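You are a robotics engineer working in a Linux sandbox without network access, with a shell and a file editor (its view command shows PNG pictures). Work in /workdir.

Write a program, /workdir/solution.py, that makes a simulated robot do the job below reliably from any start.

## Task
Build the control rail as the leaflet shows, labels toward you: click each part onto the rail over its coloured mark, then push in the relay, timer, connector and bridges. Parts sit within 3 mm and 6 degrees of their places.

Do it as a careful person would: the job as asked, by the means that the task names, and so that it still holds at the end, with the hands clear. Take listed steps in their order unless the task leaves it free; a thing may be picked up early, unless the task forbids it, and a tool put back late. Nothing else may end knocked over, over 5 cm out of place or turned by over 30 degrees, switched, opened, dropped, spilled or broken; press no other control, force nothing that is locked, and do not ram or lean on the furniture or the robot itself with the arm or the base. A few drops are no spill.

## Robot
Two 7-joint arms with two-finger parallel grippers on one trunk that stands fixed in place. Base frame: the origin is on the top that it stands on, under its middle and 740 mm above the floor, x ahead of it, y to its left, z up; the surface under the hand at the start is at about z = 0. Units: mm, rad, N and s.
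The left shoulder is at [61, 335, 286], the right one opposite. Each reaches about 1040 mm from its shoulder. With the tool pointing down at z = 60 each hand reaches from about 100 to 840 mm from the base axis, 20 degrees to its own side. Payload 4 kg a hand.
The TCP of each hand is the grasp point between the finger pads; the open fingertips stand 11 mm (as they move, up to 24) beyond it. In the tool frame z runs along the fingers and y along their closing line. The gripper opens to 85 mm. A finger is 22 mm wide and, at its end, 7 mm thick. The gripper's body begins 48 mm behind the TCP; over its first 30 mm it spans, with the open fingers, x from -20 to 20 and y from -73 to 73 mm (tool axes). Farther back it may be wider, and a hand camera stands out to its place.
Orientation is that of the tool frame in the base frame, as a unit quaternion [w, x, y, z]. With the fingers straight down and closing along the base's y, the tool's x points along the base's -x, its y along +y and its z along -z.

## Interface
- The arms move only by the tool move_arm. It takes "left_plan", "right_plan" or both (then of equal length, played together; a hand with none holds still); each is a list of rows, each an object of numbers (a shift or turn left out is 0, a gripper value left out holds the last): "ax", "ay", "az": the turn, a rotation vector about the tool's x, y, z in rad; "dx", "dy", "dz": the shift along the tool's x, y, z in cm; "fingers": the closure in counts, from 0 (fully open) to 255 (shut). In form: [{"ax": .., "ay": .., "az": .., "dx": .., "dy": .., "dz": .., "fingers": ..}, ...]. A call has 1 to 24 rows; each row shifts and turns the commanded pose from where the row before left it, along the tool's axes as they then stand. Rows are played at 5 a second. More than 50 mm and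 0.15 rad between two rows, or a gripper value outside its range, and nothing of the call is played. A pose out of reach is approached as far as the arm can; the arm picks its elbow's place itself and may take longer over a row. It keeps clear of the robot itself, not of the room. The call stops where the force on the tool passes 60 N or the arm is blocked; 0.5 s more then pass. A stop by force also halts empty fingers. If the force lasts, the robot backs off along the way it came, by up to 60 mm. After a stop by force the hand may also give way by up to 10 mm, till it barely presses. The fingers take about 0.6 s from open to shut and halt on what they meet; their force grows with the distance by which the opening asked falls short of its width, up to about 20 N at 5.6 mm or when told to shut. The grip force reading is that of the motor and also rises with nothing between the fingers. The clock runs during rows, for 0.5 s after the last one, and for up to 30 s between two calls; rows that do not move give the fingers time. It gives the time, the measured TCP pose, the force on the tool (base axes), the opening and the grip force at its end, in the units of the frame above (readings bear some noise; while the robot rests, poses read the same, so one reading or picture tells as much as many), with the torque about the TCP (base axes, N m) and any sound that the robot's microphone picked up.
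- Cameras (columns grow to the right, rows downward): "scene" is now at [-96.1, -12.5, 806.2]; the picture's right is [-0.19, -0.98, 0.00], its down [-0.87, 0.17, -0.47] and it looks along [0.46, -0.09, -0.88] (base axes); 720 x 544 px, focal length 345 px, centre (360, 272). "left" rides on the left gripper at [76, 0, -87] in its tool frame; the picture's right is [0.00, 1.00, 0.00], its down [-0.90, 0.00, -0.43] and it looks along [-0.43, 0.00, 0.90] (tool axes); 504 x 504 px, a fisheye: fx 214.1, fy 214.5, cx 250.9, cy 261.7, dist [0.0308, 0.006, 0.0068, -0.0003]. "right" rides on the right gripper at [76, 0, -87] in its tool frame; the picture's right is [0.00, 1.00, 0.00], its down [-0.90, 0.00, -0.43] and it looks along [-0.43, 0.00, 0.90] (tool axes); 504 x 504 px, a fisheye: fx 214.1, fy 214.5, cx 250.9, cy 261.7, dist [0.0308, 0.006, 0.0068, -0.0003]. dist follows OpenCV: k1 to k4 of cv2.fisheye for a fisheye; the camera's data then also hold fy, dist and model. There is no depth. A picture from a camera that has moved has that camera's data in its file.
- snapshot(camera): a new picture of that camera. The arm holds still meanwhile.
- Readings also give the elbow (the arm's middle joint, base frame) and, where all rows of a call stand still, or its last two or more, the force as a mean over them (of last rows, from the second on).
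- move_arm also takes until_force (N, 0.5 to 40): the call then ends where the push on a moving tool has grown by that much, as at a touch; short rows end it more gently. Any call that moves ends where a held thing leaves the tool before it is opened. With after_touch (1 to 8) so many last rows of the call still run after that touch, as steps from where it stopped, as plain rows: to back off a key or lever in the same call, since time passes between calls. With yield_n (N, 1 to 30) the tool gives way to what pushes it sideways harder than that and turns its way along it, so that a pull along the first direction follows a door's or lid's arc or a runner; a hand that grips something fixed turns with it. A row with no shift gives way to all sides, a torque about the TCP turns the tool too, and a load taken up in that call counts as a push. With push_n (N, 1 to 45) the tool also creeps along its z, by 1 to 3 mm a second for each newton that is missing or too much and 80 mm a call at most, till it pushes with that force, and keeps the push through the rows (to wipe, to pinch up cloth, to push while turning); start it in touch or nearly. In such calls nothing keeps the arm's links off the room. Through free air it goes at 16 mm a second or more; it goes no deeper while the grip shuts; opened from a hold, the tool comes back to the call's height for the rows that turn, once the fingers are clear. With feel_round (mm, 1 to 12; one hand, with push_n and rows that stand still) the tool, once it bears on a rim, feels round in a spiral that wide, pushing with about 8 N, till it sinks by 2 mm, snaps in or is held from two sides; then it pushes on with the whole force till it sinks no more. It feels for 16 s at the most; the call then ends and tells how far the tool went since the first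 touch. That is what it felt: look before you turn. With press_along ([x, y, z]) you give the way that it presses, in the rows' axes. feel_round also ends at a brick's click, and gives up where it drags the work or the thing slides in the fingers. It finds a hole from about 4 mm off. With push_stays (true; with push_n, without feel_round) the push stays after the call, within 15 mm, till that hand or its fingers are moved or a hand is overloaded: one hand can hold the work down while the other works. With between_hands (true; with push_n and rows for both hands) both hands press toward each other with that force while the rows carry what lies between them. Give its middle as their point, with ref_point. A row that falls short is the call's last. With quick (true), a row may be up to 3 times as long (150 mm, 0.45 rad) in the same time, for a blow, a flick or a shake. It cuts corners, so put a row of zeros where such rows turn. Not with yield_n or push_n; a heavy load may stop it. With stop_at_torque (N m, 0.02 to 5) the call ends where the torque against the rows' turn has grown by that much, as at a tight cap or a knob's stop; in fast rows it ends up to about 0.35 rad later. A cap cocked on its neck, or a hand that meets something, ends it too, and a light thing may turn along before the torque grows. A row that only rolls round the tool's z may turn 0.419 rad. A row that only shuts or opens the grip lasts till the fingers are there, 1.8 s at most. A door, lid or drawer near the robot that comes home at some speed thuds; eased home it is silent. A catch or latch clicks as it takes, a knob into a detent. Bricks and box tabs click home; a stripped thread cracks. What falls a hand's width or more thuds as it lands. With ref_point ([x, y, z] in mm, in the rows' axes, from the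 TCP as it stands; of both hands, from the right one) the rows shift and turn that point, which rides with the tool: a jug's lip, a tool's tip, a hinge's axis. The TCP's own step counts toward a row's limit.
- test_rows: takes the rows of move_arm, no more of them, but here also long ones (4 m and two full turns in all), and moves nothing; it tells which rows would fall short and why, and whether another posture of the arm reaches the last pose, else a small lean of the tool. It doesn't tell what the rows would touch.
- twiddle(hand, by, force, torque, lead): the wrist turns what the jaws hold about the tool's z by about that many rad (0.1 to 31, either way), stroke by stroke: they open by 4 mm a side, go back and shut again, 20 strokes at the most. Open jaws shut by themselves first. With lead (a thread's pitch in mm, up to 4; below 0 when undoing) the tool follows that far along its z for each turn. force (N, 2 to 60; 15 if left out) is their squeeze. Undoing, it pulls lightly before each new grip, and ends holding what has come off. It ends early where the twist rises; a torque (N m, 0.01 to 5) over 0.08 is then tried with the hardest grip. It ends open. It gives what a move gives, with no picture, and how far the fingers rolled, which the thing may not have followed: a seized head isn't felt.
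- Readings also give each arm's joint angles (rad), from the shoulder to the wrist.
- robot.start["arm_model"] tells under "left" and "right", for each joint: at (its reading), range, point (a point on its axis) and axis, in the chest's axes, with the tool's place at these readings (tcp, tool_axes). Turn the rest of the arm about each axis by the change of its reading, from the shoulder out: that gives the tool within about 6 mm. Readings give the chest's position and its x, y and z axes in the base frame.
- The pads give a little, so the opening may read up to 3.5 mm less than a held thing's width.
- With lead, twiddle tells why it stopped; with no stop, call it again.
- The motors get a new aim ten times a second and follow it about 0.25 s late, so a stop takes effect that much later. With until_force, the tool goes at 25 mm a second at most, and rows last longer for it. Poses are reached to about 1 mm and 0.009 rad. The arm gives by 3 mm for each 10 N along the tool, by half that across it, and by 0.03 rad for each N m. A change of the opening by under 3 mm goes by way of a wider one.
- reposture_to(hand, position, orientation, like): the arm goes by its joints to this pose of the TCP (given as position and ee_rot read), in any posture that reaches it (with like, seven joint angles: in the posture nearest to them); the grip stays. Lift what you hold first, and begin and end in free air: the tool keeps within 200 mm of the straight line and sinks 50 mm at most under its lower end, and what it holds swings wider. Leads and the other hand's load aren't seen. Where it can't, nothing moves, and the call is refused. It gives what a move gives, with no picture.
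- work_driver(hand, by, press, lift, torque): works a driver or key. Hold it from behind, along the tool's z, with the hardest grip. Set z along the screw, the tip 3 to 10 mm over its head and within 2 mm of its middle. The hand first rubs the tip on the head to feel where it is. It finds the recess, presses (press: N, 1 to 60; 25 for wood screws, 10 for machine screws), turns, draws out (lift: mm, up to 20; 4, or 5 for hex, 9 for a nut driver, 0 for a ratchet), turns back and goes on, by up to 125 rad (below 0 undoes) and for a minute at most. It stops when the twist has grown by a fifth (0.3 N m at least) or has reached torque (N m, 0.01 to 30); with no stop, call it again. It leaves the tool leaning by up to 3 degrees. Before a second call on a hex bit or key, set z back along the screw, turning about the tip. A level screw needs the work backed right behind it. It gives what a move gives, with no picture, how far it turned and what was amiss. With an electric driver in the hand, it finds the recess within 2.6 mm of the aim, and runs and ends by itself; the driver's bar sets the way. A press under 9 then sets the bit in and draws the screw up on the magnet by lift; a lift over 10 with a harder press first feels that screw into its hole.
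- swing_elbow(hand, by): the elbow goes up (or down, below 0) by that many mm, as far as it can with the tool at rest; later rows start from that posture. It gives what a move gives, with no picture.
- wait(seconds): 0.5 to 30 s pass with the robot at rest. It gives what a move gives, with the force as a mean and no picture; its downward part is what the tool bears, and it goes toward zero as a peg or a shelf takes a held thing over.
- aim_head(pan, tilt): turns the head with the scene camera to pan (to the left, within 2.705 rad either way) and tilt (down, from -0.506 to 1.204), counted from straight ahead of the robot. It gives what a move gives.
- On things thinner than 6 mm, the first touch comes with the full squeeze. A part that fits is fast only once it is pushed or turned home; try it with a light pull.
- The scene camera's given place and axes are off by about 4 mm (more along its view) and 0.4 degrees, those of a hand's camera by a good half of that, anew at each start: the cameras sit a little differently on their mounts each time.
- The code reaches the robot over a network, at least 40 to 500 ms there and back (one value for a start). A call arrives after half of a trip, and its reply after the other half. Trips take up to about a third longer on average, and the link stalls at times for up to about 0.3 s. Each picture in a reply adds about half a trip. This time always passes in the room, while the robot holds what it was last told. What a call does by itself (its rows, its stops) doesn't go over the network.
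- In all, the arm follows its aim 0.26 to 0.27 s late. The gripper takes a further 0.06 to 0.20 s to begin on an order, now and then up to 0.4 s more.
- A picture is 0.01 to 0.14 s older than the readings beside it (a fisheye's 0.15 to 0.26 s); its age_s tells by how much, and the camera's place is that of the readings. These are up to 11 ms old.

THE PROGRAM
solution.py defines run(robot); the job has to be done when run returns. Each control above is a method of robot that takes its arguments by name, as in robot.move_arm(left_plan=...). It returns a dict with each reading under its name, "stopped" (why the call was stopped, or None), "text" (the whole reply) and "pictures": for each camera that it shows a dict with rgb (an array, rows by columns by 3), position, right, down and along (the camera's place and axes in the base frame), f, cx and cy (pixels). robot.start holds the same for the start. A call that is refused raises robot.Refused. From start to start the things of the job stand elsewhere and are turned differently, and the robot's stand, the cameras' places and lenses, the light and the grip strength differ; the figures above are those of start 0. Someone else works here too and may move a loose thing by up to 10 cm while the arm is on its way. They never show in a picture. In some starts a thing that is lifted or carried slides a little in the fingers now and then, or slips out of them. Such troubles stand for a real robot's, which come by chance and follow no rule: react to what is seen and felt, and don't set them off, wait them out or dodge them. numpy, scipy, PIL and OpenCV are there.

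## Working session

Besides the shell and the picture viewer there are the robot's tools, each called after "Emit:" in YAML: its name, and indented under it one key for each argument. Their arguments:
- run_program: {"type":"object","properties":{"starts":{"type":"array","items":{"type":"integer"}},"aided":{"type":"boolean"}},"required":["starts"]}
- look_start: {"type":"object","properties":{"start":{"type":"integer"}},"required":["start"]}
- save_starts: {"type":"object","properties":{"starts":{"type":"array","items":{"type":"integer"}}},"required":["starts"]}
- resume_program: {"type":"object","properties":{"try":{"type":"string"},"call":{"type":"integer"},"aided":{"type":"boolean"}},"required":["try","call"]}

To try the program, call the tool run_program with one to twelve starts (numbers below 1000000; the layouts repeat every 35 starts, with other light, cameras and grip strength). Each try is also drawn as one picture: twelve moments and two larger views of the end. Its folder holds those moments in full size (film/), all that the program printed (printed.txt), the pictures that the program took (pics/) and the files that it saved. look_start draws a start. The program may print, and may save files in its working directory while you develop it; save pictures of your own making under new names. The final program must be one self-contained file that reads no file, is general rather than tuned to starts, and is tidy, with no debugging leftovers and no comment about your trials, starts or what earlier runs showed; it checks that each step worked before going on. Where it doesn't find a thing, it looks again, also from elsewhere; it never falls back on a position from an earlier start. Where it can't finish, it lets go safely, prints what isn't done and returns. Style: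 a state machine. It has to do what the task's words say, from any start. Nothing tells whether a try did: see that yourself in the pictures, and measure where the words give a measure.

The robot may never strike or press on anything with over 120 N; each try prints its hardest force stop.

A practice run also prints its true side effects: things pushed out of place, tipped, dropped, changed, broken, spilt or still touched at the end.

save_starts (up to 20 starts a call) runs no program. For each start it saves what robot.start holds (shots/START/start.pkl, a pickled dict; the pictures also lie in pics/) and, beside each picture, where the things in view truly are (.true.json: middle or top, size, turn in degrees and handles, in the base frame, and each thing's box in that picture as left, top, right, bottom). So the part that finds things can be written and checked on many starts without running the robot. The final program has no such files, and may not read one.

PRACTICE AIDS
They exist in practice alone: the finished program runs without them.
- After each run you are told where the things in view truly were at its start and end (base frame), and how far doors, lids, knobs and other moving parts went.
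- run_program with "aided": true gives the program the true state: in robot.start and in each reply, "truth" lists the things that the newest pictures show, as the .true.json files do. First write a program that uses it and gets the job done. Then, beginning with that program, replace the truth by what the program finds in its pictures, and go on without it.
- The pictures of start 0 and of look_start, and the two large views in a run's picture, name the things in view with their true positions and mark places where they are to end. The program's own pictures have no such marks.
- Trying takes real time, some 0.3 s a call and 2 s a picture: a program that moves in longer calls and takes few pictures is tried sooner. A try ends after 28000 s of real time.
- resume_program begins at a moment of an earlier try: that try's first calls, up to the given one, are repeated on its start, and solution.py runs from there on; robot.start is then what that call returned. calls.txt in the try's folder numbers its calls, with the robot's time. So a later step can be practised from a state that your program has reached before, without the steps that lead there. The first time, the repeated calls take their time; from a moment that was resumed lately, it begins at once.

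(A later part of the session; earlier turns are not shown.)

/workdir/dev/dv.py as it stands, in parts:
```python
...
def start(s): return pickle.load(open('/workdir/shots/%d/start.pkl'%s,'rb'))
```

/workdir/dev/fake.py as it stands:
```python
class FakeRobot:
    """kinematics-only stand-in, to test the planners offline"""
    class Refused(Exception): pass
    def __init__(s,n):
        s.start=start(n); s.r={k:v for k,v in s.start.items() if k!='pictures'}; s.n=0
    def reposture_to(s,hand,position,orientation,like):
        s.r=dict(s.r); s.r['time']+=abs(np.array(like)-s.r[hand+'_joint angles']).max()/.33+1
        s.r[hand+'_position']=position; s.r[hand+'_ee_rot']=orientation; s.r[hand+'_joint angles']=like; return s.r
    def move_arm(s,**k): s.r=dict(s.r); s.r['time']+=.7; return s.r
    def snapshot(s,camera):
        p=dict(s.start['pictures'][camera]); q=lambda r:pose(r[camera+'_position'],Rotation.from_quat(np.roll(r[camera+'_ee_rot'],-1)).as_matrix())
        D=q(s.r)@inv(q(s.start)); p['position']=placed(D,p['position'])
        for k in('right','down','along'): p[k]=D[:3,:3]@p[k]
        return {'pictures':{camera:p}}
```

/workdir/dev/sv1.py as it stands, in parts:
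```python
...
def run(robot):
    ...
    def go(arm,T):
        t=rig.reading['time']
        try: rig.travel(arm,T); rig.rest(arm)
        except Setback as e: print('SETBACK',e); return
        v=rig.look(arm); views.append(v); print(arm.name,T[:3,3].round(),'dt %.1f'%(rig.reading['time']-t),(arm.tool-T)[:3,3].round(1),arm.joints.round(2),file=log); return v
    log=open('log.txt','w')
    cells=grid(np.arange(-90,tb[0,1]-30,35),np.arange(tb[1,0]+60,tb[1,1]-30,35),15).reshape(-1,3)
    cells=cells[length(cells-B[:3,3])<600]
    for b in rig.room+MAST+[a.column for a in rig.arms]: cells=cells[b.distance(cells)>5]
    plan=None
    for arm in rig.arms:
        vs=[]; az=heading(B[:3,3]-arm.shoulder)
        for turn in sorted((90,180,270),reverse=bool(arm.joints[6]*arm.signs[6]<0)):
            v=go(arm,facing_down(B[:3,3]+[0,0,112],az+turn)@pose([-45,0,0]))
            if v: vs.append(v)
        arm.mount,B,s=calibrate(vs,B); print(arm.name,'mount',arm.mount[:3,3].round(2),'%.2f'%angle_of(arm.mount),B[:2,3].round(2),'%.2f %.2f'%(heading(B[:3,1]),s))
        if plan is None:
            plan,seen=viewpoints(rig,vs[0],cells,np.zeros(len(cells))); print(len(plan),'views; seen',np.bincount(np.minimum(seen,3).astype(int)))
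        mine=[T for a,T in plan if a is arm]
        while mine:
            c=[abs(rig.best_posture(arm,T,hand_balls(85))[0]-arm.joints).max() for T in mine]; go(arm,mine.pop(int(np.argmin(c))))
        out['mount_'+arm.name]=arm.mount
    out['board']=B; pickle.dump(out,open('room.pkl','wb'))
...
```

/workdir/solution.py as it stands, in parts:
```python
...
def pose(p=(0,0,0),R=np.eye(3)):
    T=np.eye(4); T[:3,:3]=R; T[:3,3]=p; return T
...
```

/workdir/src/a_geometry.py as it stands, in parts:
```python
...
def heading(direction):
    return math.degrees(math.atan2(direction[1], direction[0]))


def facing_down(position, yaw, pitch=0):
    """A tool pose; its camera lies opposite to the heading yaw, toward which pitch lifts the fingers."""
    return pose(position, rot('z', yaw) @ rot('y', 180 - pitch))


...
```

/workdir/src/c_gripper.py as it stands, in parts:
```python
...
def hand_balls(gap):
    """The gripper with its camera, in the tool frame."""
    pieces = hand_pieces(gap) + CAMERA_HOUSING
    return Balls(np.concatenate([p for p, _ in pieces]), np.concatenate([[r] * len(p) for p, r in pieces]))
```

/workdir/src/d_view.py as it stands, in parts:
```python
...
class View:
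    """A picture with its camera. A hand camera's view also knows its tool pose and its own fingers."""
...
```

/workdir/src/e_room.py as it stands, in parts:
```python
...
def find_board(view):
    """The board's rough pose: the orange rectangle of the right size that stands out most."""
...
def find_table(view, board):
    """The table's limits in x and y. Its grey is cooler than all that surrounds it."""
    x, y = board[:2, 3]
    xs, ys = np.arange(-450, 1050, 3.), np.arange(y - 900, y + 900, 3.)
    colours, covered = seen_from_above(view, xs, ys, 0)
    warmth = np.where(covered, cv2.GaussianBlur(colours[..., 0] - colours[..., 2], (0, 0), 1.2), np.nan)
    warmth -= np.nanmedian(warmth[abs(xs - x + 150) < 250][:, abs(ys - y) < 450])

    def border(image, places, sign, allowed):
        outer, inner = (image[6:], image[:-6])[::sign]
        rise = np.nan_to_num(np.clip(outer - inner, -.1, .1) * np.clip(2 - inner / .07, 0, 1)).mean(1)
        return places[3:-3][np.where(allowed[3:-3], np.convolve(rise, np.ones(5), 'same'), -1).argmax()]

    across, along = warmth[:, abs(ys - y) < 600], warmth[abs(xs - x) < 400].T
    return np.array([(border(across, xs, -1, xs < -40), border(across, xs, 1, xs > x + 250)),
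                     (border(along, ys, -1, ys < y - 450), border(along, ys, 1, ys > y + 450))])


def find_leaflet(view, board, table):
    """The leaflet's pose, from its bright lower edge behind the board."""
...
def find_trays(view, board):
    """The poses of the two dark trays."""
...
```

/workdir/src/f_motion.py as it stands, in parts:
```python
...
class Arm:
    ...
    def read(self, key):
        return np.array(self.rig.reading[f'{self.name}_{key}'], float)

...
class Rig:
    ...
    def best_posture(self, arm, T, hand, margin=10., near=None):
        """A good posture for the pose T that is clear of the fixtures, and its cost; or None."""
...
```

View /workdir/v/a.png

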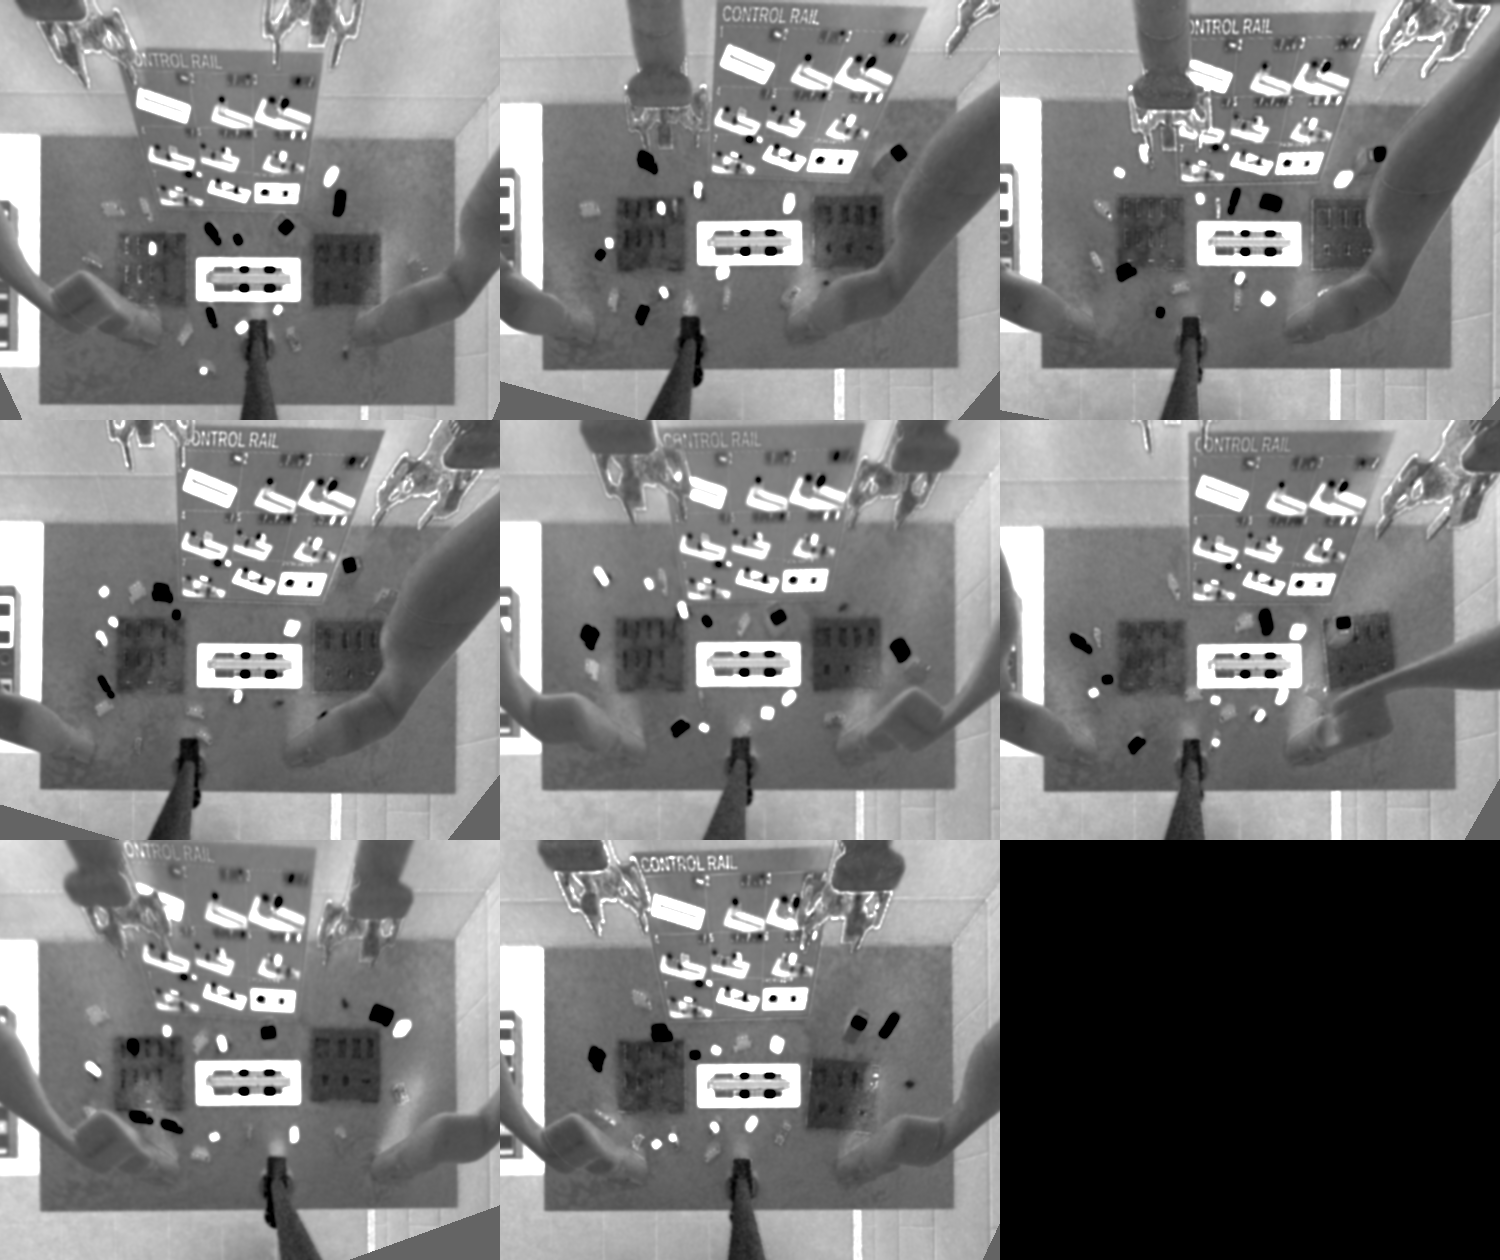

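```bash
cd /workdir; python3 - <<'E'
import re
p='src/e_room.py'; s=open(p).read()
s=s.replace("across, along = warmth[:, abs(ys - y) < 600], warmth[abs(xs - x) < 400].T","across, along = warmth[:, (abs(ys - y) > 330) & (abs(ys - y) < 600)], warmth[abs(xs - x) < 400].T")
s=s.replace("border(across, xs, 1, xs > x + 250)","border(across, xs, 1, (xs > x + 250) & (xs < x + 600))")
open(p,'w').write(s)
E
cat > /tmp/t1.py <<'E'
exec(open('/workdir/dev/dv.py').read())
for s in range(35):
    v=View(start(s)['pictures']['scene']); B,sc=fit(BOARD,find_board(v),[v]); x,y=B[:2,3]
    tb=find_table(v,B); L=find_leaflet(v,B,tb); tr=find_trays(v,B)
    tr2=[fit(TRAY,t,[v],reach=(8,5,2.5)) for t in tr]
    print(s,B[:2,3].round(),'%.1f'%heading(B[:3,1]),(tb-B[:2,3:]).ravel().round(),(L-B)[:2,3].round(),'%.0f'%heading(L[:3,0]),[((t-B)[:2,3].round().tolist(),round(heading(t[:3,1])),round(q,2)) for t,q in tr2])
E
python3 /tmp/t1.py
```

```text
0 [316. -70.] 0.4 [-370.  431. -618.  621.] [214.  12.] -88 [([33.0, -290.0], 0, 0.55), ([29.0, 294.0], 1, 0.48)]
1 [303. -78.] 0.5 [-366.  423. -615.  612.] [179. -45.] -89 [([31.0, -288.0], 0, 0.51), ([31.0, 294.0], 1, 0.46)]
2 [206.  31.] -0.4 [-371.  430. -615.  627.] [215.  55.] -91 [([31.0, -290.0], 0, 0.57), ([31.0, 287.0], 1, 0.47)]
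3 [320. -74.] -0.1 [-371.  433. -618.  621.] [184.  12.] -91 [([20.0, -282.0], 1, 0.56), ([32.0, 294.0], 0, 0.51)]
4 [319. 124.] -0.3 [-373.  431. -621.  621.] [202. -41.] -90 [([45.0, -279.0], -5, 0.61), ([32.0, 296.0], 0, 0.52)]
5 [ 314. -173.] 0.5 [-371.  430. -627.  618.] [197. -87.] -93 [([28.0, 295.0], 0, 0.49), ([33.0, -291.0], 0, 0.61)]
6 [ 312. -164.] -0.4 [-369.  429. -606.  621.] [187.   4.] -89 [([32.0, 293.0], 0, 0.53), ([29.0, -253.0], -3, 0.39)]
7 [ 308. -177.] 0.1 [-374.  430. -618.  621.] [ 204. -128.] -85 [([32.0, 295.0], 0, 0.5), ([30.0, -291.0], 0, 0.58)]
8 [ 316. -168.] 0.4 [-370.  431. -618.  618.] [198.  52.] -89 [([28.0, 293.0], 1, 0.48), ([38.0, -284.0], -1, 0.56)]
9 [313. -79.] -0.0 [-370.  431. -618.  615.] [199.  12.] -88 [([31.0, -289.0], 0, 0.54), ([30.0, 292.0], 1, 0.48)]
10 [310. -73.] 0.3 [-370.  431. -615.  618.] [181.   5.] -90 [([30.0, 293.0], 1, 0.44), ([48.0, -274.0], -3, 0.47)]
11 [ 305. -181.] -0.6 [-371.  430. -621.  618.] [199.  -6.] -92 [([35.0, 294.0], 0, 0.49), ([26.0, -292.0], -1, 0.57)]
12 [321. -74.] 0.1 [-375.  438. -627.  624.] [213. -62.] -88 [([32.0, -293.0], 0, 0.74), ([30.0, 296.0], 0, 0.68)]
13 [309. -71.] 0.1 [-369.  432. -615.  621.] [181.  10.] -88 [([33.0, -285.0], 3, 0.58), ([31.0, 293.0], 0, 0.48)]
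14 [307.  22.] -0.2 [-373.  431. -624.  624.] [196.  -4.] -85 [([25.0, -297.0], 3, 0.57), ([32.0, 295.0], 0, 0.52)]
15 [319. -75.] 0.2 [-370.  431. -618.  615.] [180.  -8.] -95 [([32.0, -289.0], 0, 0.57), ([28.0, 292.0], 1, 0.45)]
16 [310. -21.] 0.1 [-370.  431. -618.  621.] [196. -23.] -89 [([31.0, -289.0], 0, 0.54), ([30.0, 293.0], 0, 0.55)]
17 [304. -71.] 0.3 [-370.  425. -618.  618.] [197.  52.] -88 [([31.0, -289.0], -1, 0.52), ([31.0, 295.0], 0, 0.56)]
18 [298. 121.] 0.1 [-370.  422. -615.  615.] [212. -75.] -87 [([27.0, -275.0], -1, 0.51), ([28.0, 292.0], 0, 0.38)]
19 [ 303. -178.] 0.1 [-369.  426. -618.  615.] [178.   2.] -90 [([29.0, 294.0], 0, 0.4), ([31.0, -290.0], -1, 0.51)]
20 [ 311. -174.] 0.4 [-371.  430. -618.  621.] [214.  12.] -88 [([29.0, 294.0], 1, 0.46), ([32.0, -290.0], 0, 0.53)]
21 [314.  31.] -0.0 [-368.  424. -609.  615.] [170. -54.] -89 [([26.0, 291.0], 1, 0.46), ([33.0, -286.0], 0, 0.52)]
22 [ 305. -176.] 0.4 [-368.  424. -615.  615.] [192. -30.] -91 [([28.0, 292.0], 2, 0.44), ([44.0, -326.0], 6, 0.47)]
23 [ 311. -172.] -0.2 [-374.  430. -615.  621.] [176. -15.] -86 [([32.0, 292.0], -1, 0.49), ([29.0, -290.0], 0, 0.57)]
24 [311. -85.] -0.1 [-374.  433. -627.  618.] [201.  -7.] -95 [([31.0, -292.0], 0, 0.72), ([31.0, 294.0], 0, 0.61)]
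25 [310. -70.] 0.3 [-373.  428. -618.  621.] [198.  42.] -93 [([31.0, -289.0], 1, 0.51), ([29.0, 294.0], 1, 0.58)]
26 [311. -76.] 0.0 [-371.  427. -615.  618.] [213. -60.] -88 [([30.0, -287.0], -1, 0.47), ([32.0, 294.0], 0, 0.45)]
27 [314. -77.] -0.0 [-371.  430. -618.  618.] [192.  32.] -94 [([30.0, -287.0], 0, 0.51), ([28.0, 292.0], 0, 0.53)]
28 [ 310. -170.] -0.4 [-373.  428. -615.  624.] [196. -10.] -92 [([32.0, 294.0], 0, 0.55), ([31.0, -289.0], 0, 0.49)]
29 [ 307. -171.] 0.2 [-367.  425. -615.  618.] [206. 110.] -92 [([31.0, 290.0], -1, 0.47), ([31.0, -289.0], 1, 0.51)]
30 [252. 172.] 0.1 [-369.  429. -615.  618.] [187.   0.] -90 [([34.0, -289.0], 0, 0.56), ([65.0, 256.0], -1, 0.25)]
31 [314.  84.] 0.3 [-374.  436. -621.  627.] [201.  74.] -94 [([54.0, -285.0], -1, 0.7), ([29.0, 297.0], 1, 0.72)]
32 [306. -23.] 0.2 [-366.  423. -609.  615.] [204.  36.] -88 [([31.0, 294.0], 0, 0.55), ([-25.0, -279.0], -5, 0.57)]
33 [307. -74.] -0.3 [-370.  425. -612.  615.] [206.  13.] -93 [([31.0, 292.0], -1, 0.47), ([29.0, -286.0], -1, 0.45)]
34 [312. -79.] -0.4 [-369.  429. -615.  615.] [187.   5.] -91 [([33.0, 292.0], 0, 0.52), ([30.0, -288.0], -1, 0.5)]
```

```bash
cd /workdir; python3 - <<'E'
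p='dev/sv1.py'; s=open(p).read()
s=s.replace("""            v=go(arm,facing_down(B[:3,3]+[0,0,112],az+turn)@pose([-45,0,0]))
""","""            Ts=[facing_down(B[:3,3]+[0,0,112],az+turn+d)@pose([-back,0,0]) for d in (0,25,-25,50,-50) for back in (45,10)]
            v=go(arm,next(T for T in Ts+Ts[:1] if rig.best_posture(arm,T,hand_balls(85),20)))
""")
open(p,'w').write(s)
E
cat src/[a-y]_*.py dev/sv1.py > solution.py; mkdir -p /tmp/w; cd /tmp/w; cat > /tmp/t2.py <<'E'
exec(open('/workdir/dev/dv.py').read()); exec(open('/workdir/dev/fake.py').read()); exec(open('/workdir/dev/sv1.py').read())
_c=calibrate
def calibrate(vs,B): return np.eye(4),B,0
for s in (30,2): run(FakeRobot(s))
E
python3 /tmp/t2.py
```

```text
left mount [0. 0. 0.] 0.00 [251.75 172.1 ] 0.09 0.00
17 views; seen [ 13   5 117 465]
right mount [0. 0. 0.] 0.00 [251.75 172.1 ] 0.09 0.00
time 117.47011603547513 cpu 2.528947949
left mount [0. 0. 0.] 0.00 [205.86  31.38] -0.39 0.00
15 views; seen [  2   5 149 396]
right mount [0. 0. 0.] 0.00 [205.86  31.38] -0.39 0.00
time 154.7971607750795 cpu 3.339452813
```

Emit:
run_program:
  starts: [0,2,30]
  aided: true

```text
start 0: the program ran to its end; ended at 163 s after 77 calls; force stops 0; side effects: none; picture: runs/009_start0/film.png
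truly, at the start (base frame, mm): red bridge middle [204.0, 44.0, 5.0], turned 40.0 degrees; red bridge middle [221.0, -127.0, 5.0], turned -22.0 degrees; blue bridge middle [297.0, 101.0, 5.0], turned -19.0 degrees; power supply middle [559.0, -338.0, 28.0], turned 161.0 degrees; circuit breaker middle [210.0, -528.0, 32.0], turned -61.0 degrees; black relay socket middle [525.0, -505.0, 14.0], turned 105.0 degrees; teal timer socket middle [435.0, -514.0, 14.0], turned 66.0 degrees; grey rail terminal middle [410.0, 74.0, 23.0], turned -44.0 degrees; grey rail terminal middle [418.0, 0.0, 23.0], turned 57.0 degrees; grey rail terminal middle [58.0, 147.0, 23.0], turned 50.0 degrees; grey rail terminal middle [517.0, 315.0, 23.0], turned -43.0 degrees; blue rail terminal middle [459.0, -74.0, 23.0], turned -11.0 degrees; blue rail terminal middle [431.0, 367.0, 23.0], turned 151.0 degrees; green rail terminal middle [328.0, 405.0, 23.0], turned 170.0 degrees; green rail terminal middle [166.0, 227.0, 23.0], turned -102.0 degrees; end stop middle [549.0, 191.0, 19.0], turned 48.0 degrees
truly, at the end (base frame, mm): red bridge middle [204.0, 44.0, 5.0], turned 40.0 degrees; red bridge middle [221.0, -127.0, 5.0], turned -22.0 degrees; blue bridge middle [297.0, 101.0, 5.0], turned -19.0 degrees; power supply middle [559.0, -338.0, 28.0], turned 161.0 degrees; circuit breaker middle [210.0, -528.0, 32.0], turned -61.0 degrees; black relay socket middle [525.0, -505.0, 14.0], turned 105.0 degrees; teal timer socket middle [435.0, -514.0, 14.0], turned 66.0 degrees; grey rail terminal middle [410.0, 74.0, 23.0], turned -44.0 degrees; grey rail terminal middle [418.0, 0.0, 23.0], turned 57.0 degrees; grey rail terminal middle [58.0, 147.0, 23.0], turned 50.0 degrees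; grey rail terminal middle [517.0, 315.0, 23.0], turned -43.0 degrees; blue rail terminal middle [459.0, -74.0, 23.0], turned -11.0 degrees; blue rail terminal middle [431.0, 367.0, 23.0], turned 151.0 degrees; green rail terminal middle [328.0, 405.0, 23.0], turned 170.0 degrees; green rail terminal middle [166.0, 227.0, 23.0], turned -102.0 degrees; end stop middle [549.0, 191.0, 19.0], turned 48.0 degrees
left mount [ 1.43 -2.19 -4.6 ] 0.35 [310.8  -74.82] -0.04 0.79
17 views; seen [  2   7 196 440]
right mount [ 0.34 -0.87  0.18] 0.19 [310.06 -75.3 ] 0.39 0.77
time 162.5 cpu 4.484389795

start 2: the program ran to its end; ended at 137 s after 72 calls; force stops 0; side effects: none; picture: runs/009_start2/film.png
truly, at the start (base frame, mm): red bridge middle [293.0, 308.0, 16.0], turned -180.0 degrees; red bridge middle [120.0, -64.0, 5.0], turned 151.0 degrees; blue bridge middle [328.0, 65.0, 5.0], turned 25.0 degrees; power supply middle [345.0, -72.0, 28.0], turned 136.0 degrees; circuit breaker middle [232.0, -461.0, 32.0], turned -75.0 degrees; black relay socket middle [26.0, -105.0, 14.0], turned -64.0 degrees; teal timer socket middle [435.0, -239.0, 14.0], turned 84.0 degrees; grey rail terminal middle [407.0, 324.0, 23.0], turned 107.0 degrees; grey rail terminal middle [38.0, 212.0, 23.0], turned 56.0 degrees; grey rail terminal middle [63.0, 436.0, 23.0], turned -5.0 degrees; grey rail terminal middle [405.0, 422.0, 23.0], turned -179.0 degrees; blue rail terminal middle [97.0, 133.0, 23.0], turned 106.0 degrees; blue rail terminal middle [338.0, 132.0, 23.0], turned 129.0 degrees; green rail terminal middle [148.0, 479.0, 23.0], turned -84.0 degrees; green rail terminal middle [-62.0, 152.0, 23.0], turned 165.0 degrees; end stop middle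 [254.0, 484.0, 19.0], turned -17.0 degrees
truly, at the end (base frame, mm): red bridge middle [293.0, 308.0, 16.0], turned -180.0 degrees; red bridge middle [120.0, -64.0, 5.0], turned 151.0 degrees; blue bridge middle [328.0, 65.0, 5.0], turned 25.0 degrees; power supply middle [345.0, -72.0, 28.0], turned 136.0 degrees; circuit breaker middle [232.0, -461.0, 32.0], turned -75.0 degrees; black relay socket middle [26.0, -105.0, 14.0], turned -64.0 degrees; teal timer socket middle [435.0, -239.0, 14.0], turned 84.0 degrees; grey rail terminal middle [407.0, 324.0, 23.0], turned 107.0 degrees; grey rail terminal middle [38.0, 212.0, 23.0], turned 56.0 degrees; grey rail terminal middle [405.0, 422.0, 23.0], turned -179.0 degrees; blue rail terminal middle [97.0, 133.0, 23.0], turned 106.0 degrees; blue rail terminal middle [338.0, 132.0, 23.0], turned 129.0 degrees; green rail terminal middle [-62.0, 152.0, 23.0], turned 165.0 degrees; end stop middle [254.0, 484.0, 19.0], turned -17.0 degrees; orange relay middle [65.0, 46.0, 18.0], turned -143.0 degrees; yellow timer middle [508.0, -214.0, 18.0], turned -133.0 degrees
left mount [-0.83  3.03  0.09] 0.38 [210.36  25.01] -0.15 0.77
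15 views; seen [  2   5 150 395]
SETBACK reposture_to was refused: it found no way there; nothing moved
right mount [-0.82  5.32  5.23] 0.31 [209.64  24.85] -0.03 0.78
time 136.7 cpu 4.713313745

start 30: the program ran to its end; ended at 119 s after 75 calls; force stops 0; side effects: none; picture: runs/009_start30/film.png
truly, at the start (base frame, mm): red bridge middle [62.0, 572.0, 5.0], turned 180.0 degrees; red bridge middle [142.0, 561.0, 5.0], turned 177.0 degrees; blue bridge middle [139.0, 284.0, 5.0], turned -177.0 degrees; power supply middle [23.0, -101.0, 28.0], turned -106.0 degrees; circuit breaker middle [92.0, 41.0, 32.0], turned 18.0 degrees; black relay socket middle [376.0, 180.0, 14.0], turned -149.0 degrees; teal timer socket middle [332.0, -281.0, 14.0], turned -111.0 degrees; grey rail terminal middle [382.0, 334.0, 6.0], turned 131.0 degrees; grey rail terminal middle [316.0, 592.0, 23.0], turned 84.0 degrees; grey rail terminal middle [500.0, 492.0, 23.0], turned 169.0 degrees; grey rail terminal middle [437.0, 513.0, 23.0], turned -43.0 degrees; blue rail terminal middle [145.0, 384.0, 23.0], turned -150.0 degrees; blue rail terminal middle [420.0, 606.0, 23.0], turned -36.0 degrees; green rail terminal middle [439.0, 421.0, 23.0], turned -39.0 degrees; green rail terminal middle [139.0, 495.0, 23.0], turned -159.0 degrees; end stop middle [136.0, 172.0, 19.0], turned 131.0 degrees
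truly, at the end (base frame, mm): red bridge middle [62.0, 572.0, 5.0], turned 180.0 degrees; red bridge middle [142.0, 561.0, 5.0], turned 177.0 degrees; blue bridge middle [139.0, 284.0, 5.0], turned -177.0 degrees; power supply middle [23.0, -101.0, 28.0], turned -106.0 degrees; circuit breaker middle [92.0, 41.0, 32.0], turned 18.0 degrees; black relay socket middle [376.0, 180.0, 14.0], turned -149.0 degrees; teal timer socket middle [332.0, -281.0, 14.0], turned -111.0 degrees; grey rail terminal middle [382.0, 334.0, 6.0], turned 131.0 degrees; grey rail terminal middle [316.0, 592.0, 23.0], turned 84.0 degrees; grey rail terminal middle [500.0, 492.0, 23.0], turned 169.0 degrees; grey rail terminal middle [437.0, 513.0, 23.0], turned -43.0 degrees; blue rail terminal middle [145.0, 384.0, 23.0], turned -150.0 degrees; blue rail terminal middle [420.0, 606.0, 23.0], turned -36.0 degrees; green rail terminal middle [439.0, 421.0, 23.0], turned -39.0 degrees; green rail terminal middle [139.0, 495.0, 23.0], turned -159.0 degrees; end stop middle [136.0, 172.0, 19.0], turned 131.0 degrees
left mount [1.36 2.19 1.1 ] 0.51 [259.7  175.46] -0.19 0.77
17 views; seen [ 13   5 115 467]
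right mount [-1.25  1.21 -5.42] 0.16 [260.53 175.  ] 0.05 0.79
time 118.3 cpu 3.7765097909999996
```

```bash
cd /workdir; cat runs/009_start2/log.txt; tail -45 runs/009_start2/calls.txt | cut -c1-260; du -sh runs/009_start2; df -h /workdir | tail -1
```

```text
left [246.  51. 112.] dt 6.7 [-0.2  0.2  0.2] [ 0.93  0.37 -0.06  2.15  0.04  0.62  1.67]
left [186.  72. 112.] dt 6.8 [-0.   0.1 -0.3] [ 1.11  0.29  0.    2.29 -0.    0.56  0.01]
left [165.  12. 112.] dt 6.7 [ 0.6 -0.1 -0.2] [ 1.28  0.37  0.04  2.15 -0.02  0.62 -1.68]
left [-108. -221.  195.] dt 6.7 [ 0.3 -0.2  0. ] [ 1.63  0.78 -0.49  1.15  0.35  1.3  -0.23]
left [-110. -310.  195.] dt 7.9 [ 0.  -0.4 -0.3] [ 1.71  1.01 -0.45  0.64  0.38  1.53 -0.14]
left [424. 335. 195.] dt 10.0 [0.2 0.1 0.2] [-0.02  0.26  0.    1.94 -0.    0.93  0.01]
left [334. 335. 195.] dt 2.5 [-0.  -0.2 -0.2] [-0.03  0.08  0.    2.19 -0.    0.87  0.02]
left [249. 400. 195.] dt 2.8 [ 0.1  0.4 -0.1] [-0.34 -0.09  0.02  2.36  0.    0.88  0.01]
left [ 53. 530. 195.] dt 5.0 [ 0.5  0.2 -0.6] [-1.51 -0.1   0.09  2.37  0.01  0.88 -0.02]
left [-87. 544. 195.] dt 3.3 [-0.2  0.1 -0.3] [-1.9   0.04  0.29  2.23 -0.02  0.87  0.03]
left [ 26. 118. 195.] dt 13.6 [ 0.  -0.2 -0.2] [ 1.58 -0.06 -0.14  2.33 -0.01  0.88  1.95]
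right [252.   7. 112.] dt 4.3 [-0.1 -0.2  0.1] [ 1.02  0.46 -0.04  1.98  0.03  0.7   1.66]
right [193. -16. 112.] dt 6.8 [-0.1 -0.1 -0.4] [ 1.15  0.38 -0.02  2.14  0.01  0.62 -0.  ]
right [169.  43. 112.] dt 6.7 [-0.   0.  -0.1] [ 1.31  0.46  0.03  1.99 -0.02  0.69 -1.66]
right [-109.  263.  195.] dt 17.4 [ 0.6  0.3 -0.2] [ 1.65  0.88 -0.5   0.94  0.39  1.4  -0.21]
right [271. -82. 195.] dt 7.4 [ 0.3 -0.1  0. ] [ 0.82  0.19 -0.05  2.05  0.01  0.9  -0.01]
right [ 252. -237.  195.] dt 2.9 [ 0.1 -0.3  0.5] [ 0.43 -0.07 -0.02  2.33  0.    0.88  0.  ]
right [ 335. -372.  195.] dt 3.4 [ 0.   0.  -0.2] [-0.13  0.08  0.03  2.18 -0.    0.88  0.01]
right [121. -97. 195.] dt 5.6 [ 0.2 -0.4  0.2] [ 0.78  0.02 -0.53  2.25  0.02  0.87 -0.01]
right [ 331. -369.  195.] dt 7.2 [0.4 0.5 0.3] [-0.05  0.07  0.11  2.19 -0.01  0.88  1.87]
27 53.1 s move_arm
28 53.2 s snapshot
29 57.3 s reposture_to
30 58.1 s move_arm
31 58.2 s snapshot
32 60.6 s reposture_to
33 61.4 s move_arm
34 61.5 s snapshot
35 67.0 s reposture_to
36 74.2 s reposture_to
37 75.0 s move_arm
38 75.2 s snapshot
39 78.5 s reposture_to
40 79.3 s move_arm
41 79.4 s snapshot
42 85.2 s reposture_to
43 86.1 s move_arm
44 86.2 s snapshot
45 92.0 s reposture_to
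46 92.8 s move_arm
47 93.1 s snapshot
48 96.7 s reposture_to
49 98.7 s reposture_to
50 100.7 s reposture_to
51 103.0 s reposture_to
52 106.0 s reposture_to
53 109.4 s reposture_to
54 110.2 s move_arm
55 110.4 s snapshot
56 114.2 s reposture_to
57 116.6 s reposture_to
58 117.6 s move_arm
59 117.7 s snapshot
60 119.7 s reposture_to
61 120.5 s move_arm
62 120.7 s snapshot
63 123.1 s reposture_to
64 123.9 s move_arm
65 124.0 s snapshot
66 128.6 s reposture_to
67 129.5 s move_arm
68 129.6 s snapshot
69 135.9 s reposture_to
70 136.7 s move_arm
71 136.8 s snapshot
26M	runs/009_start2
/dev/vda        252G  1.7G   80G   3% /
```

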